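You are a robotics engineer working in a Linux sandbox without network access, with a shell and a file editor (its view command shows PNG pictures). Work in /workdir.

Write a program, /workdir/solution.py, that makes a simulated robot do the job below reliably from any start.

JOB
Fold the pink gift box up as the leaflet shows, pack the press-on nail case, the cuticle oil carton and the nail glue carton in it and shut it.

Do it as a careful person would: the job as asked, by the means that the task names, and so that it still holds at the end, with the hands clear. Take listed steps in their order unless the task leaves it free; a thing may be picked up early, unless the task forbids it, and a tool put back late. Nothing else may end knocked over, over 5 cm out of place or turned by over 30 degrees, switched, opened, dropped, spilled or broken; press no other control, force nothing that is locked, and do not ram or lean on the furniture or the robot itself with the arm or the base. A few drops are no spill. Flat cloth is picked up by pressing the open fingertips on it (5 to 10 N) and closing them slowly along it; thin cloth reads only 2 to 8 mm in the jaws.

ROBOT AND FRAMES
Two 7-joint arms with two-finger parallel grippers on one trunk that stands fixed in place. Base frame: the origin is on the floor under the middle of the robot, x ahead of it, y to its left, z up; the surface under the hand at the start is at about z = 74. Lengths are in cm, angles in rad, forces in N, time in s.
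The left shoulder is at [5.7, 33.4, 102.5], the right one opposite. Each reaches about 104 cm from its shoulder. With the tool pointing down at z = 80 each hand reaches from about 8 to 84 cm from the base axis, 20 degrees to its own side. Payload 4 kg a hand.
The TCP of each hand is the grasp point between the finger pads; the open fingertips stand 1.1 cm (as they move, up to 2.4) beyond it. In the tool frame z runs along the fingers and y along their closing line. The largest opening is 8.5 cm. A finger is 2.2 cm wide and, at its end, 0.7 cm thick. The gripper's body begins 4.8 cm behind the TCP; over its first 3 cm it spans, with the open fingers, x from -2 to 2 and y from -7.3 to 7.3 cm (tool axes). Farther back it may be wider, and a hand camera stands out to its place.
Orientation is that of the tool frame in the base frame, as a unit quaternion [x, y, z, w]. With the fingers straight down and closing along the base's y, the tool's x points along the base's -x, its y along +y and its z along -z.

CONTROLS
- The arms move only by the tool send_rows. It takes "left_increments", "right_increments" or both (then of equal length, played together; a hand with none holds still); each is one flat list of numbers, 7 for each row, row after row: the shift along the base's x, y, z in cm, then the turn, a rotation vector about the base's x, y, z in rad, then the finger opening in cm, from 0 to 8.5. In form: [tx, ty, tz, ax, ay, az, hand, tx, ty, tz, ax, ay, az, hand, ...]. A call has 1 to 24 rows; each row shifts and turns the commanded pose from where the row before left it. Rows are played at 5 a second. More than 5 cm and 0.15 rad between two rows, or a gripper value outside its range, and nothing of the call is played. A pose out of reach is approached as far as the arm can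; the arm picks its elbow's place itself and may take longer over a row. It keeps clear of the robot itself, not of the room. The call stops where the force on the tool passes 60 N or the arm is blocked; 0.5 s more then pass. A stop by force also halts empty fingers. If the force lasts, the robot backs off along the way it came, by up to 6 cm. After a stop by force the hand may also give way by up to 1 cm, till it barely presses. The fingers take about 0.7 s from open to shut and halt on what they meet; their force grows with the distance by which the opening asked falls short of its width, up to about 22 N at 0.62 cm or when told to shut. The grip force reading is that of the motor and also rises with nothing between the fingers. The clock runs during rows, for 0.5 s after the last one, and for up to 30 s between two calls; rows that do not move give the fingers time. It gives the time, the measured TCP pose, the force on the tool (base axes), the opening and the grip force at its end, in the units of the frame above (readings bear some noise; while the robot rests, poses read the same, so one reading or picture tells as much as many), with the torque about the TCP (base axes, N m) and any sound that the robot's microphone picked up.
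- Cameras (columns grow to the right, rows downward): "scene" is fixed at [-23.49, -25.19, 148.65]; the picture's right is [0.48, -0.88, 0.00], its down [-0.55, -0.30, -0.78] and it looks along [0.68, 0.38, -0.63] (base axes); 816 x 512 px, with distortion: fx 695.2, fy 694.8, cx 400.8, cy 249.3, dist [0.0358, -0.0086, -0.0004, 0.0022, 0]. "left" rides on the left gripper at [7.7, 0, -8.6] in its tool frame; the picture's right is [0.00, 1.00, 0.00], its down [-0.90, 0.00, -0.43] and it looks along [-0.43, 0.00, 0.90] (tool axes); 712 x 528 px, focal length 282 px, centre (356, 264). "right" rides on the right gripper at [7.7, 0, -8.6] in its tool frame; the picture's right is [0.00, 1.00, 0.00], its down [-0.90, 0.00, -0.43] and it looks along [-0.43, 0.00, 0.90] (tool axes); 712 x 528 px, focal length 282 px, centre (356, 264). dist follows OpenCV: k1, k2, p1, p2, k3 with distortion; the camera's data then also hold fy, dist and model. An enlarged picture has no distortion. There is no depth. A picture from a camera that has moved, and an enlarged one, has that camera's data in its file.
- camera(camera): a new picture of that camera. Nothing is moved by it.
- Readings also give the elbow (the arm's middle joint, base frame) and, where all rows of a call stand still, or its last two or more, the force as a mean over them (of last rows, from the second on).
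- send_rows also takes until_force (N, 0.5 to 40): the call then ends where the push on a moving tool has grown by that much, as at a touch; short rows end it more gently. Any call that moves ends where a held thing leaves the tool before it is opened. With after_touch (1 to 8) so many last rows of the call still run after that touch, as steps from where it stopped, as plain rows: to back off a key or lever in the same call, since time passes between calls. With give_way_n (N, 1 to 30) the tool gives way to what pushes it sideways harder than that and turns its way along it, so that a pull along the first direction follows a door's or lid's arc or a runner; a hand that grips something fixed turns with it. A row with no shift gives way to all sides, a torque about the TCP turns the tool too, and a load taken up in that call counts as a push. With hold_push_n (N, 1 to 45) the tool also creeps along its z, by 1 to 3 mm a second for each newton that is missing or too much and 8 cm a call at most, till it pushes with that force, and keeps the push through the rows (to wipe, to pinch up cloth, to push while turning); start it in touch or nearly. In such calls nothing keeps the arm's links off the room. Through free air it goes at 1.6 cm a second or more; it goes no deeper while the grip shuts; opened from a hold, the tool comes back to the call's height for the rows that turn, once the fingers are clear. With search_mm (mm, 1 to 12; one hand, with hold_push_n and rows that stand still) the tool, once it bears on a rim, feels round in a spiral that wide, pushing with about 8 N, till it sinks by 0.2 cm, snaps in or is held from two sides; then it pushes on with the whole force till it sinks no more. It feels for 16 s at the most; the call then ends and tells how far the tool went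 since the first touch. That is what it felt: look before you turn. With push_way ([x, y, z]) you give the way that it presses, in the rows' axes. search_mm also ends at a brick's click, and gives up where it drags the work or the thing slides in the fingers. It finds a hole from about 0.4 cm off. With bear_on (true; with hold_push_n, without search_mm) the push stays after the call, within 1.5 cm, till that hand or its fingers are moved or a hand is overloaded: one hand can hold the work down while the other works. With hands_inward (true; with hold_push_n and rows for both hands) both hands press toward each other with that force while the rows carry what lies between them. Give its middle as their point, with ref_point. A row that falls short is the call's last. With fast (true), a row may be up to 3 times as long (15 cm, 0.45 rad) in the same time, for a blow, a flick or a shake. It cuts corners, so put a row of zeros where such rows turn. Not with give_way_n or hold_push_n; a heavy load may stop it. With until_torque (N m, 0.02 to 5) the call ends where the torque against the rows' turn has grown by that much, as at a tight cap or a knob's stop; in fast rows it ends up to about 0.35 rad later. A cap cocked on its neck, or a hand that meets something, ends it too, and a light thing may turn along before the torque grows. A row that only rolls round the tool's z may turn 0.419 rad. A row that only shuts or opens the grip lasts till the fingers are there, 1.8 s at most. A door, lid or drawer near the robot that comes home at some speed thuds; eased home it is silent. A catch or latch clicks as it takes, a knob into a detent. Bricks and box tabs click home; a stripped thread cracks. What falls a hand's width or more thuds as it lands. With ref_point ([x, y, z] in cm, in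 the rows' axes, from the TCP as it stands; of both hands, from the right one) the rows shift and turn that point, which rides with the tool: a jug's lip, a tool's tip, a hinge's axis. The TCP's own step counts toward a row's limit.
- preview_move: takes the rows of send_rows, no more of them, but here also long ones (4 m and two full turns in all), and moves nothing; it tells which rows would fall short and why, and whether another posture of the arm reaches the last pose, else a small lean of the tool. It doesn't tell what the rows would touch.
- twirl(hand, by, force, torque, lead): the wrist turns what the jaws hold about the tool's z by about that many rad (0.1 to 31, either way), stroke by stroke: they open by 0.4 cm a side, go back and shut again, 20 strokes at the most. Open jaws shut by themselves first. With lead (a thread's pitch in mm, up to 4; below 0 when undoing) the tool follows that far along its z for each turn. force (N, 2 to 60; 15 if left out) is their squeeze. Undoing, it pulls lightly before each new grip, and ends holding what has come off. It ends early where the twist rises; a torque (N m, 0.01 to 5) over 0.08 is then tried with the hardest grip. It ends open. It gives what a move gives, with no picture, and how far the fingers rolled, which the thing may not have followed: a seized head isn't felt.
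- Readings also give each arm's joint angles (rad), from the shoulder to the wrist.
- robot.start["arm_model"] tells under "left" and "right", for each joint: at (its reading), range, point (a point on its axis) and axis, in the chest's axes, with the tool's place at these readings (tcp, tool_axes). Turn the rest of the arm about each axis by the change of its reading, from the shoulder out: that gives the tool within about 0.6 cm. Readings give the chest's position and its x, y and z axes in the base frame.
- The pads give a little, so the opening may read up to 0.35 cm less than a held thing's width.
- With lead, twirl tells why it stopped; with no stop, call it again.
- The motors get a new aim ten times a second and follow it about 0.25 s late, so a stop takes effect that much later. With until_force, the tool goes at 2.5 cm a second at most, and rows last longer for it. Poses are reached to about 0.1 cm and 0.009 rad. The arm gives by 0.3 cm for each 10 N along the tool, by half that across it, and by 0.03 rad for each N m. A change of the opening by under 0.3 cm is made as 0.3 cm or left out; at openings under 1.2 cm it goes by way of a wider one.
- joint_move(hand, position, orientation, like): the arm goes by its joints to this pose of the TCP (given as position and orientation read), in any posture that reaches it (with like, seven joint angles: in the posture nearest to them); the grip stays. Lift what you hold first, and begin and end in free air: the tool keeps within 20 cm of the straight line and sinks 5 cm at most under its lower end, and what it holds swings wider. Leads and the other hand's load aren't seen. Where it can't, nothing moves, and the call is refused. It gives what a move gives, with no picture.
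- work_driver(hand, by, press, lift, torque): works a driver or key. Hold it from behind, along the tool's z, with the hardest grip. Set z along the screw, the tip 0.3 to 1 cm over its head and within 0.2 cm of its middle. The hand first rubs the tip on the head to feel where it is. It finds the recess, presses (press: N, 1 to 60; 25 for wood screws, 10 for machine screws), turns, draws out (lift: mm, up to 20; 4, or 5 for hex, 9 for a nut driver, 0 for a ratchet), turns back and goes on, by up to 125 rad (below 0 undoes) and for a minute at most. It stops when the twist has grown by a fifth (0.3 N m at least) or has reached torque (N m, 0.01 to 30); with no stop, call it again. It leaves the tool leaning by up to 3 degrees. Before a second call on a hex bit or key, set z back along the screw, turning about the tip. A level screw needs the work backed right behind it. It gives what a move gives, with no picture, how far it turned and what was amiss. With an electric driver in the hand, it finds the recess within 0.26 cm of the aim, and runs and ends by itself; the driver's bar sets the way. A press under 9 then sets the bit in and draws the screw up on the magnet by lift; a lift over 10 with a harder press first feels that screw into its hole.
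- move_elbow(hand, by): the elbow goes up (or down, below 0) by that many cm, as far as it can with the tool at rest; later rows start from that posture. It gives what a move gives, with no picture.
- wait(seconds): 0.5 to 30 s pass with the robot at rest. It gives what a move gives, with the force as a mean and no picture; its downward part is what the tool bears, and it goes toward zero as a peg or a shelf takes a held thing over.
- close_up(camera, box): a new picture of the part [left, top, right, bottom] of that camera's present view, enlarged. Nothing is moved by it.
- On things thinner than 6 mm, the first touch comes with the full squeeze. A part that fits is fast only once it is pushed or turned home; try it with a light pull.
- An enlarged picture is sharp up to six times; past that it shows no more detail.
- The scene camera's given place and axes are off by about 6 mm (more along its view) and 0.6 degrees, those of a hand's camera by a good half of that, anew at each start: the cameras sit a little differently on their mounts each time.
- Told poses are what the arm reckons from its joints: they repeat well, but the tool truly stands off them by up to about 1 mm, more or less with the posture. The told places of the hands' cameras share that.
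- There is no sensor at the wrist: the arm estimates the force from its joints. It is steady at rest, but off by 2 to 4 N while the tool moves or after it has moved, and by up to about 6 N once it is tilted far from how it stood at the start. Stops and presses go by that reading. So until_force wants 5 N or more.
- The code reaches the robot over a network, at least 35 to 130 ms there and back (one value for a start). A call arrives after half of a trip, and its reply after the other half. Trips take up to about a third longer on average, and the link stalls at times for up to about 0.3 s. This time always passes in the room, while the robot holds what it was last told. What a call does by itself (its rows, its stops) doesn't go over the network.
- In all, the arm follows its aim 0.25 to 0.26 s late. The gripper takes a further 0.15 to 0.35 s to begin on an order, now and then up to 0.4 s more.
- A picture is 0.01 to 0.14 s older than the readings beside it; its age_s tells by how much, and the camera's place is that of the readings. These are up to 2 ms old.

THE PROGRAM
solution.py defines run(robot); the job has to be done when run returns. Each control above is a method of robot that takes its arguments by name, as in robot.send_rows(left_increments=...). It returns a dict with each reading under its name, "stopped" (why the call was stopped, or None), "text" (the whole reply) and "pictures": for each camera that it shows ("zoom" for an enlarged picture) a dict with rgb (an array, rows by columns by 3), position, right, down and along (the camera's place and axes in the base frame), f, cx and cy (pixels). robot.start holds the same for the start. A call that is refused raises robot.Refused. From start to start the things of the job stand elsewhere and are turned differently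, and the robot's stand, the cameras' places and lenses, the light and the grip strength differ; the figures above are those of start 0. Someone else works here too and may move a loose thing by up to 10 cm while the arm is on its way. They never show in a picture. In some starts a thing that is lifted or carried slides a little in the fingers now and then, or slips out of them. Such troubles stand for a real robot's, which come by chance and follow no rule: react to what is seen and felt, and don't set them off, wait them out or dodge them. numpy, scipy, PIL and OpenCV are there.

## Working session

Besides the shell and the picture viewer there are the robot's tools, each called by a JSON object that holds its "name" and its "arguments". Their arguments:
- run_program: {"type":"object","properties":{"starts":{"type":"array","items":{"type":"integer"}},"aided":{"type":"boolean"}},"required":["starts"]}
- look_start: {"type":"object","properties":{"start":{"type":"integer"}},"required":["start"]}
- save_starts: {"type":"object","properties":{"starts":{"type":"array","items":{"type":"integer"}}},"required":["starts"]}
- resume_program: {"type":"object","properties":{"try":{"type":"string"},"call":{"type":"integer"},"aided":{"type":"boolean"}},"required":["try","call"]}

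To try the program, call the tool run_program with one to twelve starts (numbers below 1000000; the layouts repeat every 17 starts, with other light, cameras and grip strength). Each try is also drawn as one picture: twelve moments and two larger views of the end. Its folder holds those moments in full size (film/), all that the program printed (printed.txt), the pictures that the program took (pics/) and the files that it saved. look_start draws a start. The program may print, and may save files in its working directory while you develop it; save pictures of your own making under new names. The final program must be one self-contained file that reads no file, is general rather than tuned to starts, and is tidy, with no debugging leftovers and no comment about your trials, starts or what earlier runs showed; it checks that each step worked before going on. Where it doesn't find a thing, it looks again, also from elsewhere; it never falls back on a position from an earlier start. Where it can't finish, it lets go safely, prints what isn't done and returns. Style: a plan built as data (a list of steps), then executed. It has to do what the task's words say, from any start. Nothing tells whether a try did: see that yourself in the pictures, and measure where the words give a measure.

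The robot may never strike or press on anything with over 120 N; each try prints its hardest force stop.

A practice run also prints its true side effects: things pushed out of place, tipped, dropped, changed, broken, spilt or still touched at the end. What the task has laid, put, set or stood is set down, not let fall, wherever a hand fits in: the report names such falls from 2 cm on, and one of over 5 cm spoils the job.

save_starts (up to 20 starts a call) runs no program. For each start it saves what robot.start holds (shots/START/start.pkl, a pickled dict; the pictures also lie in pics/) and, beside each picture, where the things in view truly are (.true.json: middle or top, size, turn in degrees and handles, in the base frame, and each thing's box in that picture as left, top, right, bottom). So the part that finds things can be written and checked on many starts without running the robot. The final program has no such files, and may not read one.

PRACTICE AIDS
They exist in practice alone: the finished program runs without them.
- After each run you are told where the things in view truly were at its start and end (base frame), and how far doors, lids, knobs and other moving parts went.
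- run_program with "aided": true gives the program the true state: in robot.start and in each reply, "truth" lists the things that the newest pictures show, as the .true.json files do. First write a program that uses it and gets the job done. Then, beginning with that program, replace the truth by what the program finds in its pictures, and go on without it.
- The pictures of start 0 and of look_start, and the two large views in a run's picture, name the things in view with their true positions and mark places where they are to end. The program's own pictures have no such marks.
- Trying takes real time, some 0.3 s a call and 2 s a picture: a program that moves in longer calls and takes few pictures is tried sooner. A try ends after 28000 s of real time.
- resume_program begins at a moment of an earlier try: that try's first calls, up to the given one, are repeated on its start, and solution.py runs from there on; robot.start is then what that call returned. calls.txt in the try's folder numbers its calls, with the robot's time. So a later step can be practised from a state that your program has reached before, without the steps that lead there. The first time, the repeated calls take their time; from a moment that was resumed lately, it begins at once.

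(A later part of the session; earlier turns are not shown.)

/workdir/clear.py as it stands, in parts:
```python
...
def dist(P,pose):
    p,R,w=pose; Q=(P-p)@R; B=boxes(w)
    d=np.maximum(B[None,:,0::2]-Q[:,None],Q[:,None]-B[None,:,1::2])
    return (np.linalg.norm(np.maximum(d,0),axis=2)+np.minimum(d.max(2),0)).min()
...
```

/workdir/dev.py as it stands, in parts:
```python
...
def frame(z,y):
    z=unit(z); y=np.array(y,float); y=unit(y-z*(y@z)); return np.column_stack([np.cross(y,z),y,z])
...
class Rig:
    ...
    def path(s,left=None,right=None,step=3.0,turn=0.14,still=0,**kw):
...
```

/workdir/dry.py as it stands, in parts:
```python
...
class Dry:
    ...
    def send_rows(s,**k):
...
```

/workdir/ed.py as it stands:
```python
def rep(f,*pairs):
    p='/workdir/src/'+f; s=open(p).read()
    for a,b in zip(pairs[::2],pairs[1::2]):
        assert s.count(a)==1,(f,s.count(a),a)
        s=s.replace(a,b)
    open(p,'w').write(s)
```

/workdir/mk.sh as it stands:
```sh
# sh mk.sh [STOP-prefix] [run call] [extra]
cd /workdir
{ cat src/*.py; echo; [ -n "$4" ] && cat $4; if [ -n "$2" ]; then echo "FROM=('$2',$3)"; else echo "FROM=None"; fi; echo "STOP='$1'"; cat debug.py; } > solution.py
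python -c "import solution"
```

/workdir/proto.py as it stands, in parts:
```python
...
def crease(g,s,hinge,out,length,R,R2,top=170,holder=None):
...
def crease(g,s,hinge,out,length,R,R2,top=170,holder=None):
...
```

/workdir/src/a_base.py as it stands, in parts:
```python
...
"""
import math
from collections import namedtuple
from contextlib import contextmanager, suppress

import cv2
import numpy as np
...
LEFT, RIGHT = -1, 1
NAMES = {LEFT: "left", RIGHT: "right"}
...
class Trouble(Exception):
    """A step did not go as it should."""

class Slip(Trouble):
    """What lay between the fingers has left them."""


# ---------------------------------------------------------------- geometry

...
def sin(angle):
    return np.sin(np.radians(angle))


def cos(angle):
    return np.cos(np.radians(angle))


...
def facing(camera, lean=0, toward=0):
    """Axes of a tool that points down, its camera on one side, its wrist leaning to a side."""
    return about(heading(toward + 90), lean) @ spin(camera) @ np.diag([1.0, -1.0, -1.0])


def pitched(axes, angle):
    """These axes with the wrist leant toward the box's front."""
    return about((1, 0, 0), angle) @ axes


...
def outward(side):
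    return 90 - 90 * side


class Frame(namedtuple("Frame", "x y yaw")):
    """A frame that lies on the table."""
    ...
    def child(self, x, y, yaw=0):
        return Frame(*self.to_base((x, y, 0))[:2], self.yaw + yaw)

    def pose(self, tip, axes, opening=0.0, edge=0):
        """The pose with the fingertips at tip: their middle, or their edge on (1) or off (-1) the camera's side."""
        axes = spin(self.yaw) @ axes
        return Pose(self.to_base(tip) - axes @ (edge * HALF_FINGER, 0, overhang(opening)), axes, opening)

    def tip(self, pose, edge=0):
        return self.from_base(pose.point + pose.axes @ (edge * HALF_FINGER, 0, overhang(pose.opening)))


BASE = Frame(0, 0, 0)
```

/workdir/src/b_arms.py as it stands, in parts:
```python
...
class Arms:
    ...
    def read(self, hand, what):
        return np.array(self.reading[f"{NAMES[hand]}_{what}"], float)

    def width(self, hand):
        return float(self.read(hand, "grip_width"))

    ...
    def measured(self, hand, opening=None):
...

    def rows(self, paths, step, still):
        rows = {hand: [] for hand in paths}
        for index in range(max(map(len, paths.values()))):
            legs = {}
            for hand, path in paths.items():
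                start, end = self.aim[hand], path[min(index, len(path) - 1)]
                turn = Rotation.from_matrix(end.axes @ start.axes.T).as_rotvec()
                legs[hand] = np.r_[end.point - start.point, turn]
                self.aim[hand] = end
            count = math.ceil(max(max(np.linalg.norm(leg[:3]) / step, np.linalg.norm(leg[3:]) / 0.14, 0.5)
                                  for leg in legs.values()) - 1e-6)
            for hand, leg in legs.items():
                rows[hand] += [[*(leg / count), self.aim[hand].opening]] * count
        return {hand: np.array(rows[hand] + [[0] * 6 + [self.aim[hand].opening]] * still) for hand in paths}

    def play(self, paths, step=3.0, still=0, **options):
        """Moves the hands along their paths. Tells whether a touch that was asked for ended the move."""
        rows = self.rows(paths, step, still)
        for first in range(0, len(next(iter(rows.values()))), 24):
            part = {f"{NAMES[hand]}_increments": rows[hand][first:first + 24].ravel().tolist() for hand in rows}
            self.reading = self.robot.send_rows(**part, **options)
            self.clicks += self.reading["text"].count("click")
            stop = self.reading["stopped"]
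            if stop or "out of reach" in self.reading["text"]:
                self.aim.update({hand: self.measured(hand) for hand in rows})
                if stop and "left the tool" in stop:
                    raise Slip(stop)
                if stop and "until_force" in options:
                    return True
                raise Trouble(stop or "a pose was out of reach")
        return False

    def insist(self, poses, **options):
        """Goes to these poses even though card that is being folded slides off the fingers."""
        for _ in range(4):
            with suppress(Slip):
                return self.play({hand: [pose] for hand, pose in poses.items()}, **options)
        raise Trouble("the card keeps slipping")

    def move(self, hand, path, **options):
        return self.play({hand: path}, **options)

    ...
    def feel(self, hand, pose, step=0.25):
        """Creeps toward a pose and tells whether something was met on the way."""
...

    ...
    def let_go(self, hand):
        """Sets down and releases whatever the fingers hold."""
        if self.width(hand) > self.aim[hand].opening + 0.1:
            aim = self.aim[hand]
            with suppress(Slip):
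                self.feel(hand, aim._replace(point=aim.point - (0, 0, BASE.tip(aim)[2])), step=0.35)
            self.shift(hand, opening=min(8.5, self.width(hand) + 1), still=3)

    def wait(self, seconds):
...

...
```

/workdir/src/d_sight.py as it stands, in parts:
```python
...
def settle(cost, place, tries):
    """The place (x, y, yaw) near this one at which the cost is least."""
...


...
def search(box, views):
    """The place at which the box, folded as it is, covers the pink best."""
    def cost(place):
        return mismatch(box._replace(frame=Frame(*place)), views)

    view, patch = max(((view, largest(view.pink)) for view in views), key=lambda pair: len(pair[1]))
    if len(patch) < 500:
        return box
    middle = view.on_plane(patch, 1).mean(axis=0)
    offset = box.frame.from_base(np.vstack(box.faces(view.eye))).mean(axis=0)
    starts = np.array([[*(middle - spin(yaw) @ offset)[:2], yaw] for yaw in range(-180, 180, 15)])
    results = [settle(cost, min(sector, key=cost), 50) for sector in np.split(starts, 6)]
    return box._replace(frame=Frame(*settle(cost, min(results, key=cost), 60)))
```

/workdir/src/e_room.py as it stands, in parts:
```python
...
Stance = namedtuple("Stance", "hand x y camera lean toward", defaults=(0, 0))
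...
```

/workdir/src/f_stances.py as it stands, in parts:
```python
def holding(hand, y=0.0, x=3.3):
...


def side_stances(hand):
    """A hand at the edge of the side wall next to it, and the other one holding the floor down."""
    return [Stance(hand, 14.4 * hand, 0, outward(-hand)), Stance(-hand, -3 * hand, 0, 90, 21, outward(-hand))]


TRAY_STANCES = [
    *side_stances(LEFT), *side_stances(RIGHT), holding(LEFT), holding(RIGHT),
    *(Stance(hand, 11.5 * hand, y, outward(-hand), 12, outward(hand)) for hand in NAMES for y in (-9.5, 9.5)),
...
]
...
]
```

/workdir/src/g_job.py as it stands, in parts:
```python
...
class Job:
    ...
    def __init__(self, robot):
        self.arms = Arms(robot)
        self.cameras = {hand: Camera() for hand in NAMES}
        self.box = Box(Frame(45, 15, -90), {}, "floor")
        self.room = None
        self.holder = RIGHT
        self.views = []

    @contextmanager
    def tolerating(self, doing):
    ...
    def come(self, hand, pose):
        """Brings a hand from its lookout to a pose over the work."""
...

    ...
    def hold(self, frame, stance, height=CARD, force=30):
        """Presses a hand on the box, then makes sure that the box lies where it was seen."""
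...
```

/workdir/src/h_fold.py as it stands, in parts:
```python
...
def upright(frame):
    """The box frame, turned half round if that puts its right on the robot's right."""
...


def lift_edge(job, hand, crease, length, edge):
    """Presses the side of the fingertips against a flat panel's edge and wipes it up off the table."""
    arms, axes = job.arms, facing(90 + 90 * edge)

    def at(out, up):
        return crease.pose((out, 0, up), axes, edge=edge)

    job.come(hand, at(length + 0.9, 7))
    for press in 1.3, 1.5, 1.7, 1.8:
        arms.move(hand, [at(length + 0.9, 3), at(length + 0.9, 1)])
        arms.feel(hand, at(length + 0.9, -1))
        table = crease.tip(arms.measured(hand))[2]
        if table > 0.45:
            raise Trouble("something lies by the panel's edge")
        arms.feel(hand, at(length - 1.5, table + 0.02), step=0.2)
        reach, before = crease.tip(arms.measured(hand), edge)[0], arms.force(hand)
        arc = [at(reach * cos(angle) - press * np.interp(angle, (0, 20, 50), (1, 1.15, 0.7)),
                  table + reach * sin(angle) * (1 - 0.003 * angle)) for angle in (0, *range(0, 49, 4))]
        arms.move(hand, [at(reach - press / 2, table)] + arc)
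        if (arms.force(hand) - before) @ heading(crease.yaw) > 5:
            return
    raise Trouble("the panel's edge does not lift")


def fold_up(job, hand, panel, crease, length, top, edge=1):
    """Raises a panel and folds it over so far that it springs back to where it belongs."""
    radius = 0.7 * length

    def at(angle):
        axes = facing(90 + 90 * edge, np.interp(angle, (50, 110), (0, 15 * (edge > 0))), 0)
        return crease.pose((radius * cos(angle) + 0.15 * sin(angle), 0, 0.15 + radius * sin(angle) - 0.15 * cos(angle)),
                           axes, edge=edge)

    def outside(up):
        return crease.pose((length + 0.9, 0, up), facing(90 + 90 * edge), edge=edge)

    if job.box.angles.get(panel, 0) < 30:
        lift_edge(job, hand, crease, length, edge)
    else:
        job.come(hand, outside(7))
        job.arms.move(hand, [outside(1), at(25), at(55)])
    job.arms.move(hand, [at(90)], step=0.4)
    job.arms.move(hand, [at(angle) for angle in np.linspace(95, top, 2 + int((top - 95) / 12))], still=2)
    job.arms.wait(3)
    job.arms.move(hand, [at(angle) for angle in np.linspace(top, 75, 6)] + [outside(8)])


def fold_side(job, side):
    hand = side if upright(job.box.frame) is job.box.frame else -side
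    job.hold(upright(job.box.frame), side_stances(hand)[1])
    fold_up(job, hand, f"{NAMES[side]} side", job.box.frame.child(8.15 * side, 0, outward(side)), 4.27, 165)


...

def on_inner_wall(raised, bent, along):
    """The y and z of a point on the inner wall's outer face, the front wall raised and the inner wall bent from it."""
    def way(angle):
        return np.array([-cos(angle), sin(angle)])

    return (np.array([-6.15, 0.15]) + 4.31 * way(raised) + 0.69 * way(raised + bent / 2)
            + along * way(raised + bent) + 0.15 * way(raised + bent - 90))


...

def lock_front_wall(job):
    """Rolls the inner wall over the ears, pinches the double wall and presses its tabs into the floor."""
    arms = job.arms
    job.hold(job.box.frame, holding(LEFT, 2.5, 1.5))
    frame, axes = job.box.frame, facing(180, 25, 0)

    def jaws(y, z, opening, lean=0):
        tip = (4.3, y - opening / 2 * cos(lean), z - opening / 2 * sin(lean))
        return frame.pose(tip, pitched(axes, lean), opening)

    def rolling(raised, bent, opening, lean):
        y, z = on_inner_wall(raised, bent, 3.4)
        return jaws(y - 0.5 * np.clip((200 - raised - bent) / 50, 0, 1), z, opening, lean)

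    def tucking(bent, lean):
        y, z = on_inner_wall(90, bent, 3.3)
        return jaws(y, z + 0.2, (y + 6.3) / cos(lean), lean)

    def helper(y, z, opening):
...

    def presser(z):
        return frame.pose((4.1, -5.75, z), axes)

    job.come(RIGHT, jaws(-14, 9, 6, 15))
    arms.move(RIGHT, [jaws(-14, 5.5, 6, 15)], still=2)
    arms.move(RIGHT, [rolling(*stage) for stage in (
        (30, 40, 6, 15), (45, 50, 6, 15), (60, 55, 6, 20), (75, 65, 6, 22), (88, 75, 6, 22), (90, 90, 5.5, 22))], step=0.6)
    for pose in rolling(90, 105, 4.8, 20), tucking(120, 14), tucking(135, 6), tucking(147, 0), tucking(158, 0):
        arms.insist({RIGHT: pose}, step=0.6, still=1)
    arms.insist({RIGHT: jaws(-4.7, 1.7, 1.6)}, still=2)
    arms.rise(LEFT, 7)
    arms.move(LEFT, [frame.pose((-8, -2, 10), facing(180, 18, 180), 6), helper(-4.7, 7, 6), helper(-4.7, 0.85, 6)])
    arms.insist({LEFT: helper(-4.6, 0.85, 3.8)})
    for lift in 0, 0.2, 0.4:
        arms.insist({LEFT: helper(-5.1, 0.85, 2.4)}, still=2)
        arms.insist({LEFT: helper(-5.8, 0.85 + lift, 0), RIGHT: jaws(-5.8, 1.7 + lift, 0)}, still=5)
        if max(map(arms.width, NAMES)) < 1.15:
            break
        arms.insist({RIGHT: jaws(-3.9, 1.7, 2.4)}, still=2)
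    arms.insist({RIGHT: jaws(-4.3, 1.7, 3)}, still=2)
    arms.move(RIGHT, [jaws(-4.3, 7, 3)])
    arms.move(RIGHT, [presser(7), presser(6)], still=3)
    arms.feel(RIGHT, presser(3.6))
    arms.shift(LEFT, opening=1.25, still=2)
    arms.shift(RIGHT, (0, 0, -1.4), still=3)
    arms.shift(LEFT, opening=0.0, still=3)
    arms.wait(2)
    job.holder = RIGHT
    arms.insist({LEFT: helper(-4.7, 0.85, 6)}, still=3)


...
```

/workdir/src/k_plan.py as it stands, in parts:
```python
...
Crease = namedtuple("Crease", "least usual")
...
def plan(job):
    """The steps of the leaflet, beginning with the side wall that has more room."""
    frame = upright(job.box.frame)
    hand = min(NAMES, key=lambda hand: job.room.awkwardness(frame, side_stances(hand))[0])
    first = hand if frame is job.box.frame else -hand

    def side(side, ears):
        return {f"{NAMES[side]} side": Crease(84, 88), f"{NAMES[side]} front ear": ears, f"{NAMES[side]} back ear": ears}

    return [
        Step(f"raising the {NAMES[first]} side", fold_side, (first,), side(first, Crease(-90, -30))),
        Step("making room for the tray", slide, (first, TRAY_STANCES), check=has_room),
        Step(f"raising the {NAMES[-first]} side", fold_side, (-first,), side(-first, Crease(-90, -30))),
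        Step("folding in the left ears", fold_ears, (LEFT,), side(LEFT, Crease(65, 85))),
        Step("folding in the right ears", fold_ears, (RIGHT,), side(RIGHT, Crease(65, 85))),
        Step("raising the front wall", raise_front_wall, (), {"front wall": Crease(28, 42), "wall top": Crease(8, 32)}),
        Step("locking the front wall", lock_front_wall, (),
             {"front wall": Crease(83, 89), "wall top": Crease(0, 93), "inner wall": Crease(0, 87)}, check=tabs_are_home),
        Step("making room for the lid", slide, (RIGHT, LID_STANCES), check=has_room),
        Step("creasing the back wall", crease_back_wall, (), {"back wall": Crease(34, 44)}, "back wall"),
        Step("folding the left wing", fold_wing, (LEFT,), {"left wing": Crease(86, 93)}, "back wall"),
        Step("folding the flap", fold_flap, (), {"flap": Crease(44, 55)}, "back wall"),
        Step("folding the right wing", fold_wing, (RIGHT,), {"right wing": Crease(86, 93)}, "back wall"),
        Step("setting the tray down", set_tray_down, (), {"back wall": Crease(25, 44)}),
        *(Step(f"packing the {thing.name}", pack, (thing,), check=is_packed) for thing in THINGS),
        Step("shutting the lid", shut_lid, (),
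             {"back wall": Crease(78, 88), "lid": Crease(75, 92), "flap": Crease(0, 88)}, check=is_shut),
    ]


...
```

```bash
cd /workdir; cat ed.py; cat drypatch.py; python - <<'EOF'
from ed import rep
rep('a_base.py','''class Slip(Trouble):
    """What lay between the fingers has left them."""


''','',
'import math\nfrom collections import namedtuple\nfrom contextlib import contextmanager, suppress\n','import math\nimport re\nfrom collections import Counter, namedtuple\nfrom contextlib import contextmanager\n')
s=open('src/b_arms.py').read()
a=s.index('    def rows(self'); b=s.index('    def move(self')
s=s[:a]+'''    def rows(self, paths, step, still):
        """The rows for each hand's path, and for each row the number of the pose that it leads to."""
        rows, goals = {hand: [] for hand in paths}, []
        for index, poses in enumerate(zip(*paths.values())):
            legs = {}
            for hand, end in zip(paths, poses):
                turn = Rotation.from_matrix(end.axes @ self.aim[hand].axes.T).as_rotvec()
                legs[hand] = np.r_[end.point - self.aim[hand].point, turn]
                self.aim[hand] = end
            count = math.ceil(max(max(np.linalg.norm(leg[:3]) / step, np.linalg.norm(leg[3:]) / 0.14, 0.5)
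                                  for leg in legs.values()) - 1e-6)
            goals += [index] * count
            for hand, leg in legs.items():
                rows[hand] += [[*(leg / count), self.aim[hand].opening]] * count
        rows = {hand: np.array(rows[hand] + [[0] * 6 + [self.aim[hand].opening]] * still) for hand in paths}
        return rows, goals + goals[-1:] * still

    def play(self, paths, step=3.0, still=0, **options):
        """Moves the hands along their paths, and goes on where only something slid off the fingers.

        Tells whether a touch that was asked for ended the move."""
        rows, goals = self.rows(paths, step, still)
        for first in range(0, len(goals), 24):
            part = {f"{NAMES[hand]}_increments": rows[hand][first:first + 24].ravel().tolist() for hand in rows}
            self.reading = self.robot.send_rows(**part, **options)
            self.clicks += self.reading["text"].count("click")
            stop = self.reading["stopped"]
            if stop or "out of reach" in self.reading["text"]:
                self.aim.update({hand: self.measured(hand) for hand in rows})
                slip = re.search(r"row (\\d+).*left the tool", stop or "")
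                if slip:
                    goal = goals[min(first + int(slip[1]), len(goals)) - 1]
                    return self.play({hand: path[goal:] for hand, path in paths.items()}, step, still, **options)
                if stop and "until_force" in options:
                    return True
                raise Trouble(stop or "a pose was out of reach")
        return False

'''+s[b:]
open('src/b_arms.py','w').write(s)
rep('b_arms.py','''            with suppress(Slip):
                self.feel(hand, aim._replace(point=aim.point - (0, 0, BASE.tip(aim)[2])), step=0.35)
''','''            self.feel(hand, aim._replace(point=aim.point - (0, 0, BASE.tip(aim)[2])), step=0.35)
''')
rep('f_stances.py','''def side_stances(hand):
    """A hand at the edge of the side wall next to it, and the other one holding the floor down."""
    return [Stance(hand, 14.4 * hand, 0, outward(-hand)), Stance(-hand, -3 * hand, 0, 90, 21, outward(-hand))]
''','''def side_stances(hand):
    """A hand at the edge of the side wall next to it, and the other one holding the flat box down."""
    return [Stance(hand, 14.4 * hand, 0, outward(-hand)), Stance(-hand, -3 * hand, 0, 90, 21, outward(-hand))]
''','*side_stances(LEFT), *side_stances(RIGHT), holding(LEFT)','side_stances(LEFT)[0], side_stances(RIGHT)[0], holding(LEFT)')
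rep('g_job.py','        self.views = []\n\n','        self.lifts = Counter()\n        self.views = []\n\n')
s=open('src/h_fold.py').read()
a=s.index('def lift_edge'); b=s.index('def fold_up')
s=s[:a]+'''def lift_edge(job, hand, panel, crease, length, edge=1, press=1.3):
    """Presses the side of the fingertips against a flat panel's edge, harder at each try, and wipes it up."""
    arms, axes = job.arms, facing(90 + 90 * edge)
    press += 0.17 * min(3, job.lifts[panel])

    def at(out, up):
        return crease.pose((out, 0, up), axes, edge=edge)

    job.come(hand, at(length + 0.9, 7))
    arms.move(hand, [at(length + 0.9, 3), at(length + 0.9, 1)])
    arms.feel(hand, at(length + 0.9, -1))
    table = crease.tip(arms.measured(hand))[2]
    if table > 0.45:
        raise Trouble("something lies by the panel's edge")
    arms.feel(hand, at(length - 1.5, table + 0.02), step=0.2)
    reach = crease.tip(arms.measured(hand), edge)[0]
    arc = [at(reach * cos(angle) - press * np.interp(angle, (0, 20, 50), (1, 1.15, 0.7)),
              table + reach * sin(angle) - 0.0002 * angle ** 2) for angle in (0, *range(0, 49, 4))]
    job.lifts[panel] += 1
    arms.move(hand, [at(reach - press / 2, table)] + arc, step=0.5)


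'''+s[b:]
a=s.index('def on_inner_wall'); b=s.index('def lock_front_wall')
s=s[:a]+'''def rising(angle):
    """The y and z of the way in which a piece of the front strip points when it is raised by that angle."""
    return np.array([-cos(angle), sin(angle)])


def on_inner_wall(raised, top, inner, along):
    """The y and z of a point on the inner wall's outer face, the strip's three creases folded by these angles."""
    return (np.array([-6.15, 0.15]) + 4.31 * rising(raised) + 0.69 * rising(raised + top)
            + along * rising(raised + top + inner) + 0.15 * rising(raised + top + inner - 90))


def raise_front_wall(job):
    """Lifts the front strip by its edge, stands it up from below and creases it along the wall's top."""
    arms = job.arms
    job.hold(job.box.frame, holding(LEFT, 3, 1))

    def at(y, z, lean=0):
        return job.box.frame.pose((0.8, y, z), pitched(facing(90), lean), edge=1)

    def under_edge(raised):
        lean = np.interp(raised, (20, 50), (0, 20))
        return at(*on_inner_wall(raised, 0, 0, 4.07) - 2.5 * rising(90 - lean), lean)

    def on_face(raised, top):
        return at(*on_inner_wall(raised, top, 0, 1.3), np.interp(top, (30, 80), (20, 5)))

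    if job.box.angles.get("front wall", 0) < 12:
        lift_edge(job, RIGHT, "front wall", job.box.frame.child(0.8, -6.15, -90), 9.07, press=0.6)
        arms.move(RIGHT, [at(-13.5, 5.3), at(-16.2, 3.5)], step=1.5)
    else:
        job.come(RIGHT, at(-16.2, 11))
    arms.move(RIGHT, [at(-16.2, 0.8)])
    arms.move(RIGHT, [under_edge(raised) for raised in range(20, 71, 10)] + [on_face(80, 0), on_face(90, 0)], step=0.8)
    arms.move(RIGHT, [on_face(90, top) for top in range(10, 81, 10)], step=0.4)
    arms.wait(2)
    arms.move(RIGHT, [on_face(80, 65), on_face(60, 50), on_face(40, 35), at(-14, 6, 10)], step=1.5)


'''+s[b:]
open('src/h_fold.py','w').write(s)
rep('h_fold.py','lift_edge(job, hand, crease, length, edge)','lift_edge(job, hand, panel, crease, length, edge)',
'''    job.hold(upright(job.box.frame), side_stances(hand)[1])
    fold_up(job, hand, f"{NAMES[side]} side", job.box.frame.child(8.15 * side, 0, outward(side)), 4.27, 165)''',
'''    other_is_up = job.box.angles.get(f"{NAMES[-side]} side", 0) > 45
    job.hold(upright(job.box.frame), holding(-hand) if other_is_up else side_stances(hand)[1])
    fold_up(job, hand, f"{NAMES[side]} side", job.box.frame.child(8.15 * side, 0, outward(side)), 4.27, 172)''',
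'on_inner_wall(raised, bent, 3.4)','on_inner_wall(raised, bent / 2, bent / 2, 3.4)',
'on_inner_wall(90, bent, 3.3)','on_inner_wall(90, bent / 2, bent / 2, 3.3)',
'''    for pose in rolling(90, 105, 4.8, 20), tucking(120, 14), tucking(135, 6), tucking(147, 0), tucking(158, 0):
        arms.insist({RIGHT: pose}, step=0.6, still=1)
    arms.insist({RIGHT: jaws(-4.7, 1.7, 1.6)}, still=2)
''','''    for pose in rolling(90, 105, 4.8, 20), tucking(120, 14), tucking(135, 6), tucking(147, 0), tucking(158, 0):
        arms.move(RIGHT, [pose], step=0.6, still=1)
    arms.move(RIGHT, [jaws(-4.7, 1.7, 1.6)], still=2)
    if arms.width(RIGHT) > 2.7:
        raise Trouble("the inner wall does not go down")
''',
'arms.insist({LEFT: helper(-4.6, 0.85, 3.8)})','arms.move(LEFT, [helper(-4.6, 0.85, 3.8)])',
'arms.insist({LEFT: helper(-5.1, 0.85, 2.4)}, still=2)','arms.move(LEFT, [helper(-5.1, 0.85, 2.4)], still=2)',
'arms.insist({LEFT: helper(-5.8, 0.85 + lift, 0), RIGHT: jaws(-5.8, 1.7 + lift, 0)}, still=5)','arms.play({LEFT: [helper(-5.8, 0.85 + lift, 0)], RIGHT: [jaws(-5.8, 1.7 + lift, 0)]}, still=5)',
'arms.insist({RIGHT: jaws(-3.9, 1.7, 2.4)}, still=2)','arms.move(RIGHT, [jaws(-3.9, 1.7, 2.4)], still=2)',
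'arms.insist({RIGHT: jaws(-4.3, 1.7, 3)}, still=2)','arms.move(RIGHT, [jaws(-4.3, 1.7, 3)], still=2)',
'arms.insist({LEFT: helper(-4.7, 0.85, 6)}, still=3)','arms.move(LEFT, [helper(-4.7, 0.85, 6)], still=3)')
rep('d_sight.py','''    return box._replace(frame=Frame(*settle(cost, min(results, key=cost), 60)))''','''    frame = Frame(*settle(cost, min(results, key=cost), 60))
    return box._replace(frame=frame) if math.dist(frame[:2], box.frame[:2]) < 30 else box''')
rep('k_plan.py','"wall top": Crease(8, 32)','"wall top": Crease(20, 40)')
EOF
grep -n "insist\|Slip\|suppress" src/*.py debug.py; python dry.py
```

```text
def rep(f,*pairs):
    p='/workdir/src/'+f; s=open(p).read()
    for a,b in zip(pairs[::2],pairs[1::2]):
        assert s.count(a)==1,(f,s.count(a),a)
        s=s.replace(a,b)
    open(p,'w').write(s)
off.spot=lambda v,t,b:(Frame(40,-20,30),0)
_w=Arms.width
Arms.width=lambda s,h:_w(s,h)
debug.py:7:np.set_printoptions(precision=2, suppress=True, linewidth=170)
raising the left side (1.2, 'arms.move(hand, [at(reach - press / 2, table)] + a', 'L[ 9.8  0.5 -8.3] R[-0.5 -7.5 -6.6]') 24
making room for the tray (9, '') 42
raising the right side (2.7, 'job.arms.move(hand, [at(angle) for angle in np.lin', 'L[-5.4 -0.6 -8.3] R[11.9 -0.6 -6.6]') 64
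folding in the left ears (1.3, 'arms.move(hand, [at(end, start, 1, 7.6), at(end, s', 'L[ 9.8  1.5 -8.3] R[-6.3 -2.7 -9.9]') 86
folding in the right ears (1.3, 'arms.move(hand, [at(end, start, 1, 7.6), at(end, s', 'L[ -5.4   1.7 -10.1] R[10.7 -2.5 -7.9]') 108
raising the front wall (1.1, 'arms.move(RIGHT, [on_face(90, top) for top in rang', 'L[-1.9 -6.3 -7.2] R[ 2.4 -4.1 -2.3]') 132
locking the front wall (2.2, 'arms.rise(hand, 10)', 'L[-5.4 -1.7 -8.3] R[11.3 -0.6 -6.8]') 168
making room for the lid (9, '') 168
creasing the back wall (2.9, 'job.arms.move(LEFT, [at(tilt) for tilt in np.linsp', 'L[ 1.9  6.3 -4.8] R[ -3.9   6.3 -16.6]') 187
folding the left wing (1.5, 'arms.move(hand, [at(reach - press / 2, table)] + a', 'L[ 9.8 -1.5 -8.3] R[-6.7 -1.5 -7.3]') 209
folding the flap (1.4, 'arms.move(hand, [at(reach - press / 2, table)] + a', 'L[-5.4  1.7 -8.3] R[-3.3 -6.1 -7. ]') 231
folding the right wing (1.5, 'arms.move(hand, [at(reach - press / 2, table)] + a', 'L[-5.4 -0.6 -8.3] R[11.3 -0.6 -8.6]') 254
setting the tray down (9, '') 266
packing the press-on nail case (3.7, 'arms.rise(hand, 10)', 'L[1.1 1.3 1.7] R[  9.6  -7.8 -13.7]') 285
packing the cuticle oil carton (5.3, 'arms.rise(hand, 10)', 'L[ 9.8  1.5 -8.3] R[  4.2  -8.8 -23.1]') 298
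packing the nail glue carton (9, '') 311
   trouble the box is not under the hand
shutting the lid (9, '') 319
```

```bash
cd /workdir; python - <<'EOF'
from ed import rep
rep('h_fold.py','job.hold(job.box.frame, holding(LEFT, 3, 1))','job.hold(job.box.frame, holding(LEFT, 3, 1.5))')
EOF
sh mk.sh 'making room for the lid'
```

```text
(no output)
```

{"name": "run_program", "arguments": {"starts": [6,8,2,10], "aided": true}}

```text
start 6: the program ran to its end; ended at 694 s after 293 calls; force stops 0; side effects: none; picture: runs/058_start6/film.png
truly, at the start (base frame, cm): pink gift box middle [41.2, 15.9, 74.1], turned -95.0 degrees; press-on nail case middle [39.8, -12.2, 75.6], turned -122.0 degrees; pink gift box inside top [41.4, 15.9, 74.3], turned -95.0 degrees; cuticle oil carton middle [35.6, -19.0, 75.8], turned 148.0 degrees; nail glue carton middle [32.0, -24.8, 75.6], turned 148.0 degrees; pink gift box left back ear middle [50.3, 25.4, 74.1], turned to 0.0 degrees (shut 90.0, open 0.0); pink gift box left lid wing middle [58.3, 23.8, 74.1], turned to 0.0 degrees (shut 90.0, open 0.0); pink gift box lid middle [57.3, 14.5, 74.1], turned to -0.0 degrees (shut 90.0, open 0.0); pink gift box left side middle [42.1, 26.1, 74.1], turned to 0.0 degrees (shut 90.0, open 0.0); pink gift box back wall middle [49.5, 15.2, 74.1], turned to -0.0 degrees (shut 90.0, open 0.0); pink gift box lid flap middle [64.6, 13.9, 74.1], turned to 0.0 degrees (shut 90.0, open 0.0); gift box leaflet middle [69.1, 48.2, 87.3], turned -96.0 degrees; order board middle [36.0, -18.4, 74.4], turned 148.0 degrees; pink gift box left front ear middle [33.5, 26.8, 74.1], turned to -0.0 degrees (shut 90.0, open 0.0); pink gift box right lid wing middle [56.8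, 5.3, 74.1], turned to 0.0 degrees (shut 90.0, open 0.0); pink gift box right back ear middle [48.6, 4.9, 74.1], turned to 0.0 degrees (shut 90.0, open 0.0)
truly, at the end (base frame, cm): pink gift box middle [45.9, 10.1, 74.2], turned -82.0 degrees; press-on nail case middle [39.8, -12.2, 75.6], turned -122.0 degrees; pink gift box inside top [46.1, 10.1, 74.3], turned -82.0 degrees; cuticle oil carton middle [35.6, -19.0, 75.8], turned 148.0 degrees; nail glue carton middle [32.0, -24.8, 75.6], turned 148.0 degrees; pink gift box right back ear middle [52.7, 5.2, 76.3], turned to 83.4 degrees (shut 90.0, open 0.0); pink gift box right side middle [47.0, 2.0, 76.3], turned to 90.2 degrees (shut 90.0, open 0.0); pink gift box left back ear middle [51.2, 16.5, 76.3], turned to 83.5 degrees (shut 90.0, open 0.0); pink gift box left side middle [44.8, 18.1, 76.3], turned to 90.3 degrees (shut 90.0, open 0.0); pink gift box left lid wing middle [60.9, 21.4, 74.2], turned to -0.0 degrees (shut 90.0, open 0.0); pink gift box right lid wing middle [63.4, 3.0, 74.2], turned to 0.0 degrees (shut 90.0, open 0.0); pink gift box wall top middle [40.1, 9.3, 78.4], turned to 91.7 degrees (shut 90.0, open 0.0); pink gift box back wall middle [54.1, 11.1, 74.2], turned to -0.2 degrees (shut 90.0, open 0.0); pink gift box inner wall middle [40.5, 9.3, 76.3], turned to 87.3 degrees (shut 90.0, open 0.0); pink gift box front wall middle [39.8, 9.2, 76.3], turned to 89.3 degrees (shut 90.0, open 0.0); pink gift box lid middle [61.9, 12.2, 74.2], turned to 0.2 degrees (shut 90.0, open 0.0)
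truly, parts that move: pink gift box left back ear turns from 90 (shut) to 0 (open) degrees: 0 at the start, -75 to 147 on the way, 83.5 at the end; pink gift box left lid wing turns from 90 (shut) to 0 (open) degrees: 0 at the start, 0 to 0 on the way, -0 at the end; pink gift box lid turns from 90 (shut) to 0 (open) degrees: -0 at the start, -0.1 to 0.2 on the way, 0.2 at the end; pink gift box left side turns from 90 (shut) to 0 (open) degrees: 0 at the start, 0 to 159.7 on the way, 90.3 at the end; pink gift box back wall turns from 90 (shut) to 0 (open) degrees: -0 at the start, -0.2 to 0.3 on the way, -0.2 at the end; pink gift box lid flap turns from 90 (shut) to 0 (open) degrees: 0 at the start, 0 to 0 on the way, -0 at the end; pink gift box left front ear turns from 90 (shut) to 0 (open) degrees: -0 at the start, -75 to 147.1 on the way, 89.5 at the end; pink gift box right lid wing turns from 90 (shut) to 0 (open) degrees: 0 at the start, 0 to 0 on the way, 0 at the end
raising the front wall: not done yet
raising the front wall: not done yet
raising the front wall: not done yet
locking the front wall: the inner wall does not go down
locking the front wall: not done yet
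#293 locking the front wall: Ls=90/91 Rs=90/90 Lfe=90/86 Rfe=90/85 fw=89/89 wt=92/90 iw=87/87 err[-0.05 -0.07]1 @46,10,-83 g((3.0), 286) F(33, 233) 282:click, click
calls 293 t 693 real 418

start 8: the program ran to its end; ended at 616 s after 252 calls; force stops 0; side effects: none; picture: runs/058_start8/film.png
truly, at the start (base frame, cm): pink gift box middle [52.8, 23.2, 74.1], turned -105.0 degrees; press-on nail case middle [45.3, -18.6, 75.6], turned 117.0 degrees; pink gift box inside top [53.0, 23.1, 74.3], turned -105.0 degrees; cuticle oil carton middle [41.7, -11.4, 75.8], turned 27.0 degrees; nail glue carton middle [38.7, -5.3, 75.6], turned 27.0 degrees; order board middle [42.1, -12.1, 74.4], turned 27.0 degrees; pink gift box front wall middle [44.8, 25.3, 74.1], turned to -0.0 degrees (shut 90.0, open 0.0); pink gift box wall top middle [42.4, 26.0, 74.1], turned to -0.0 degrees (shut 90.0, open 0.0); pink gift box inner wall middle [40.0, 26.6, 74.1], turned to -0.0 degrees (shut 90.0, open 0.0); pink gift box left front ear middle [47.3, 35.3, 74.1], turned to -0.0 degrees (shut 90.0, open 0.0); pink gift box right back ear middle [58.1, 11.1, 74.1], turned to 0.0 degrees (shut 90.0, open 0.0); pink gift box left side middle [55.5, 33.1, 74.1], turned to 0.0 degrees (shut 90.0, open 0.0); pink gift box right side middle [50.1, 13.2, 74.1], turned to 0.0 degrees (shut 90.0, open 0.0); pink gift box right lid wing middle [66.2, 9.9, 74.1], turned to 0.0 degrees (shut 90.0, open 0.0); pink gift box right front ear middle [41.9, 15.4, 74.1], turned to -0.0 degrees (shut 90.0, open 0.0); pink gift box back wall middle [60.8, 21.0, 74.1], turned to -0.0 degrees (shut 90.0, open 0.0)
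truly, at the end (base frame, cm): pink gift box middle [52.3, 18.2, 74.2], turned -84.0 degrees; press-on nail case middle [45.3, -18.6, 75.6], turned 117.0 degrees; pink gift box inside top [52.5, 18.3, 74.3], turned -84.0 degrees; nail glue carton middle [38.7, -5.3, 75.6], turned 27.0 degrees; pink gift box right back ear middle [59.0, 12.2, 77.1], turned to 85.6 degrees (shut 90.0, open 0.0); pink gift box right side middle [53.3, 9.3, 76.2], turned to 67.5 degrees (shut 90.0, open 0.0); pink gift box left back ear middle [57.8, 25.4, 76.9], turned to 81.8 degrees (shut 90.0, open 0.0); pink gift box right front ear middle [47.0, 11.2, 77.2], turned to 85.6 degrees (shut 90.0, open 0.0); pink gift box left side middle [51.4, 27.0, 76.2], turned to 72.3 degrees (shut 90.0, open 0.0); pink gift box inner wall middle [43.1, 17.2, 80.5], turned to -0.7 degrees (shut 90.0, open 0.0); pink gift box left front ear middle [45.7, 23.8, 77.0], turned to 85.5 degrees (shut 90.0, open 0.0); pink gift box wall top middle [44.0, 17.3, 78.2], turned to 8.9 degrees (shut 90.0, open 0.0); pink gift box left lid wing middle [67.7, 29.2, 74.2], turned to -0.0 degrees (shut 90.0, open 0.0); pink gift box front wall middle [45.1, 17.5, 76.0], turned to 60.3 degrees (shut 90.0, open 0.0); pink gift box back wall middle [60.6, 19.1, 74.2], turned to 0.0 degrees (shut 90.0, open 0.0); pink gift box right lid wing middle [69.6, 10.7, 74.2], turned to 0.0 degrees (shut 90.0, open 0.0)
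truly, parts that move: pink gift box front wall turns from 90 (shut) to 0 (open) degrees: -0 at the start, -0 to 105.7 on the way, 60.3 at the end; pink gift box wall top turns from 90 (shut) to 0 (open) degrees: -0 at the start, -0.1 to 24.3 on the way, 8.9 at the end; pink gift box inner wall turns from 90 (shut) to 0 (open) degrees: -0 at the start, -5.4 to 13 on the way, -0.7 at the end; pink gift box left front ear turns from 90 (shut) to 0 (open) degrees: -0 at the start, -74.5 to 148.1 on the way, 85.5 at the end; pink gift box right back ear turns from 90 (shut) to 0 (open) degrees: 0 at the start, -36.2 to 149.6 on the way, 85.6 at the end; pink gift box left side turns from 90 (shut) to 0 (open) degrees: 0 at the start, 0 to 159.5 on the way, 72.3 at the end; pink gift box right side turns from 90 (shut) to 0 (open) degrees: 0 at the start, 0 to 148.7 on the way, 67.5 at the end; pink gift box right lid wing turns from 90 (shut) to 0 (open) degrees: 0 at the start, 0 to 0 on the way, 0 at the end
raising the front wall: not done yet
raising the front wall: not done yet
raising the front wall: not done yet
raising the front wall: not done yet
raising the front wall: not done yet
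Giving up: raising the front wall did not work.
Not done: raising the front wall, locking the front wall, making room for the lid, creasing the back wall, folding the left wing, folding the flap, folding the right wing, setting the tray down, packing the press-on nail case, packing the cuticle oil carton, packing the nail glue carton, shutting the lid
calls 252 t 616 real 359

start 2: the program ran to its end; ended at 703 s after 290 calls; force stops 1, the hardest at 60 N; side effects: none; picture: runs/058_start2/film.png
truly, at the start (base frame, cm): pink gift box middle [41.5, 17.7, 74.1], turned -85.0 degrees; press-on nail case middle [29.7, -11.3, 75.6], turned 25.0 degrees; pink gift box inside top [41.6, 17.7, 74.3], turned -85.0 degrees; cuticle oil carton middle [36.9, -7.9, 75.8], turned -65.0 degrees; nail glue carton middle [43.1, -4.9, 75.6], turned -65.0 degrees; pink gift box left lid wing middle [56.9, 28.5, 74.1], turned to 0.0 degrees (shut 90.0, open 0.0); pink gift box left back ear middle [48.7, 28.7, 74.1], turned to 0.0 degrees (shut 90.0, open 0.0); pink gift box lid middle [57.5, 19.2, 74.1], turned to -0.0 degrees (shut 90.0, open 0.0); pink gift box back wall middle [49.8, 18.5, 74.1], turned to -0.0 degrees (shut 90.0, open 0.0); pink gift box lid flap middle [64.8, 19.9, 74.1], turned to 0.0 degrees (shut 90.0, open 0.0); pink gift box left side middle [40.5, 28.0, 74.1], turned to 0.0 degrees (shut 90.0, open 0.0); order board middle [36.2, -8.2, 74.4], turned -65.0 degrees; pink gift box right lid wing middle [58.6, 10.0, 74.1], turned to 0.0 degrees (shut 90.0, open 0.0); pink gift box right back ear middle [50.6, 8.2, 74.1], turned to 0.0 degrees (shut 90.0, open 0.0); pink gift box left front ear middle [32.0, 27.2, 74.1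], turned to -0.0 degrees (shut 90.0, open 0.0); gift box leaflet middle [73.0, 54.7, 87.3], turned -99.0 degrees
truly, at the end (base frame, cm): pink gift box middle [47.0, 18.5, 74.2], turned -84.0 degrees; press-on nail case middle [29.7, -11.3, 75.6], turned 25.0 degrees; pink gift box inside top [47.1, 18.5, 74.3], turned -84.0 degrees; cuticle oil carton middle [36.9, -7.9, 75.8], turned -65.0 degrees; nail glue carton middle [43.1, -4.9, 75.6], turned -65.0 degrees; pink gift box right side middle [47.9, 10.3, 76.3], turned to 87.3 degrees (shut 90.0, open 0.0); pink gift box right back ear middle [53.6, 13.4, 76.4], turned to 84.5 degrees (shut 90.0, open 0.0); pink gift box left back ear middle [52.3, 25.0, 76.4], turned to 84.0 degrees (shut 90.0, open 0.0); pink gift box left side middle [46.0, 26.7, 76.3], turned to 86.5 degrees (shut 90.0, open 0.0); pink gift box right front ear middle [41.6, 12.3, 76.4], turned to 85.3 degrees (shut 90.0, open 0.0); pink gift box inner wall middle [36.8, 17.3, 79.9], turned to 1.4 degrees (shut 90.0, open 0.0); pink gift box left lid wing middle [62.2, 29.5, 74.2], turned to -0.0 degrees (shut 90.0, open 0.0); pink gift box left front ear middle [40.3, 23.3, 76.5], turned to 84.0 degrees (shut 90.0, open 0.0); pink gift box wall top middle [37.9, 17.5, 77.7], turned to 13.0 degrees (shut 90.0, open 0.0); pink gift box right lid wing middle [64.3, 11.1, 74.2], turned to -0.0 degrees (shut 90.0, open 0.0); pink gift box back wall middle [55.2, 19.4, 74.2], turned to 0.1 degrees (shut 90.0, open 0.0)
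truly, parts that move: pink gift box left lid wing turns from 90 (shut) to 0 (open) degrees: 0 at the start, 0 to 0 on the way, -0 at the end; pink gift box left back ear turns from 90 (shut) to 0 (open) degrees: 0 at the start, -72.7 to 146.8 on the way, 84 at the end; pink gift box lid turns from 90 (shut) to 0 (open) degrees: -0 at the start, -0.1 to -0 on the way, -0.1 at the end; pink gift box back wall turns from 90 (shut) to 0 (open) degrees: -0 at the start, -0 to 0.3 on the way, 0.1 at the end; pink gift box lid flap turns from 90 (shut) to 0 (open) degrees: 0 at the start, 0 to 0 on the way, -0 at the end; pink gift box left side turns from 90 (shut) to 0 (open) degrees: 0 at the start, 0 to 159 on the way, 86.5 at the end; pink gift box right lid wing turns from 90 (shut) to 0 (open) degrees: 0 at the start, 0 to 0 on the way, -0 at the end; pink gift box right back ear turns from 90 (shut) to 0 (open) degrees: 0 at the start, -69.3 to 147.4 on the way, 84.5 at the end
raising the left side: stopped in row 6 (right hand): the force on the tool passed its limit at 60 N (the readings are from after the stop); the commanded pose is now the measured one
raising the left side: not done yet
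raising the front wall: not done yet
raising the front wall: not done yet
raising the front wall: not done yet
raising the front wall: not done yet
raising the front wall: not done yet
Giving up: raising the front wall did not work.
Not done: raising the front wall, locking the front wall, making room for the lid, creasing the back wall, folding the left wing, folding the flap, folding the right wing, setting the tray down, packing the press-on nail case, packing the cuticle oil carton, packing the nail glue carton, shutting the lid
calls 290 t 703 real 394

start 10: the program ran to its end; ended at 650 s after 266 calls; force stops 0; side effects: none; picture: runs/058_start10/film.png
truly, at the start (base frame, cm): pink gift box middle [42.5, 5.5, 74.1], turned -71.0 degrees; press-on nail case middle [37.1, -17.9, 75.6], turned -4.0 degrees; pink gift box inside top [42.6, 5.6, 74.3], turned -71.0 degrees; cuticle oil carton middle [45.1, -18.5, 75.8], turned -94.0 degrees; nail glue carton middle [51.9, -19.0, 75.6], turned -94.0 degrees; pink gift box left lid wing middle [55.0, 19.6, 74.1], turned to 0.0 degrees (shut 90.0, open 0.0); pink gift box left back ear middle [46.9, 17.9, 74.1], turned to 0.0 degrees (shut 90.0, open 0.0); pink gift box lid middle [57.7, 10.7, 74.1], turned to -0.0 degrees (shut 90.0, open 0.0); pink gift box back wall middle [50.3, 8.2, 74.1], turned to -0.0 degrees (shut 90.0, open 0.0); order board middle [44.3, -18.4, 74.4], turned -94.0 degrees; pink gift box left side middle [39.1, 15.3, 74.1], turned to 0.0 degrees (shut 90.0, open 0.0); pink gift box lid flap middle [64.7, 13.1, 74.1], turned to 0.0 degrees (shut 90.0, open 0.0); pink gift box right lid wing middle [61.0, 2.0, 74.1], turned to 0.0 degrees (shut 90.0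, open 0.0); pink gift box right back ear middle [53.6, -1.5, 74.1], turned to 0.0 degrees (shut 90.0, open 0.0); pink gift box left front ear middle [31.1, 12.5, 74.1], turned to -0.0 degrees (shut 90.0, open 0.0); pink gift box right side middle [45.8, -4.3, 74.1], turned to 0.0 degrees (shut 90.0, open 0.0)
truly, at the end (base frame, cm): pink gift box middle [46.3, 7.1, 74.1], turned -84.0 degrees; press-on nail case middle [37.1, -17.9, 75.6], turned -4.0 degrees; pink gift box inside top [46.5, 7.1, 74.3], turned -84.0 degrees; cuticle oil carton middle [45.1, -18.5, 75.8], turned -94.0 degrees; nail glue carton middle [51.9, -19.0, 75.6], turned -94.0 degrees; pink gift box right side middle [47.2, -1.1, 76.3], turned to 87.3 degrees (shut 90.0, open 0.0); pink gift box right back ear middle [53.0, 1.9, 76.4], turned to 83.6 degrees (shut 90.0, open 0.0); pink gift box left side middle [45.5, 15.3, 76.3], turned to 87.8 degrees (shut 90.0, open 0.0); pink gift box left back ear middle [51.8, 13.5, 76.4], turned to 83.8 degrees (shut 90.0, open 0.0); pink gift box right front ear middle [40.9, 0.9, 76.4], turned to 85.1 degrees (shut 90.0, open 0.0); pink gift box inner wall middle [36.2, 6.0, 80.0], turned to 1.4 degrees (shut 90.0, open 0.0); pink gift box left front ear middle [39.7, 11.9, 76.4], turned to 85.2 degrees (shut 90.0, open 0.0); pink gift box left lid wing middle [61.7, 18.0, 74.2], turned to 0.0 degrees (shut 90.0, open 0.0); pink gift box wall top middle [37.3, 6.1, 77.8], turned to 12.9 degrees (shut 90.0, open 0.0); pink gift box right lid wing middle [63.6, -0.4, 74.2], turned to -0.0 degrees (shut 90.0, open 0.0); order board middle [44.3, -18.4, 74.4], turned -94.0 degrees
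truly, parts that move: pink gift box left lid wing turns from 90 (shut) to 0 (open) degrees: 0 at the start, 0 to 0 on the way, 0 at the end; pink gift box left back ear turns from 90 (shut) to 0 (open) degrees: 0 at the start, -73.8 to 146.7 on the way, 83.8 at the end; pink gift box lid turns from 90 (shut) to 0 (open) degrees: -0 at the start, -0.2 to -0 on the way, -0.1 at the end; pink gift box back wall turns from 90 (shut) to 0 (open) degrees: -0 at the start, -0 to 0.3 on the way, 0.1 at the end; pink gift box left side turns from 90 (shut) to 0 (open) degrees: 0 at the start, 0 to 159.3 on the way, 87.8 at the end; pink gift box lid flap turns from 90 (shut) to 0 (open) degrees: 0 at the start, 0 to 0 on the way, -0 at the end; pink gift box right lid wing turns from 90 (shut) to 0 (open) degrees: 0 at the start, 0 to 0 on the way, -0 at the end; pink gift box right back ear turns from 90 (shut) to 0 (open) degrees: 0 at the start, -71 to 146.7 on the way, 83.6 at the end
raising the front wall: not done yet
raising the front wall: not done yet
raising the front wall: not done yet
raising the front wall: not done yet
raising the front wall: not done yet
Giving up: raising the front wall did not work.
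Not done: raising the front wall, locking the front wall, making room for the lid, creasing the back wall, folding the left wing, folding the flap, folding the right wing, setting the tray down, packing the press-on nail case, packing the cuticle oil carton, packing the nail glue carton, shutting the lid
calls 266 t 650 real 385
```

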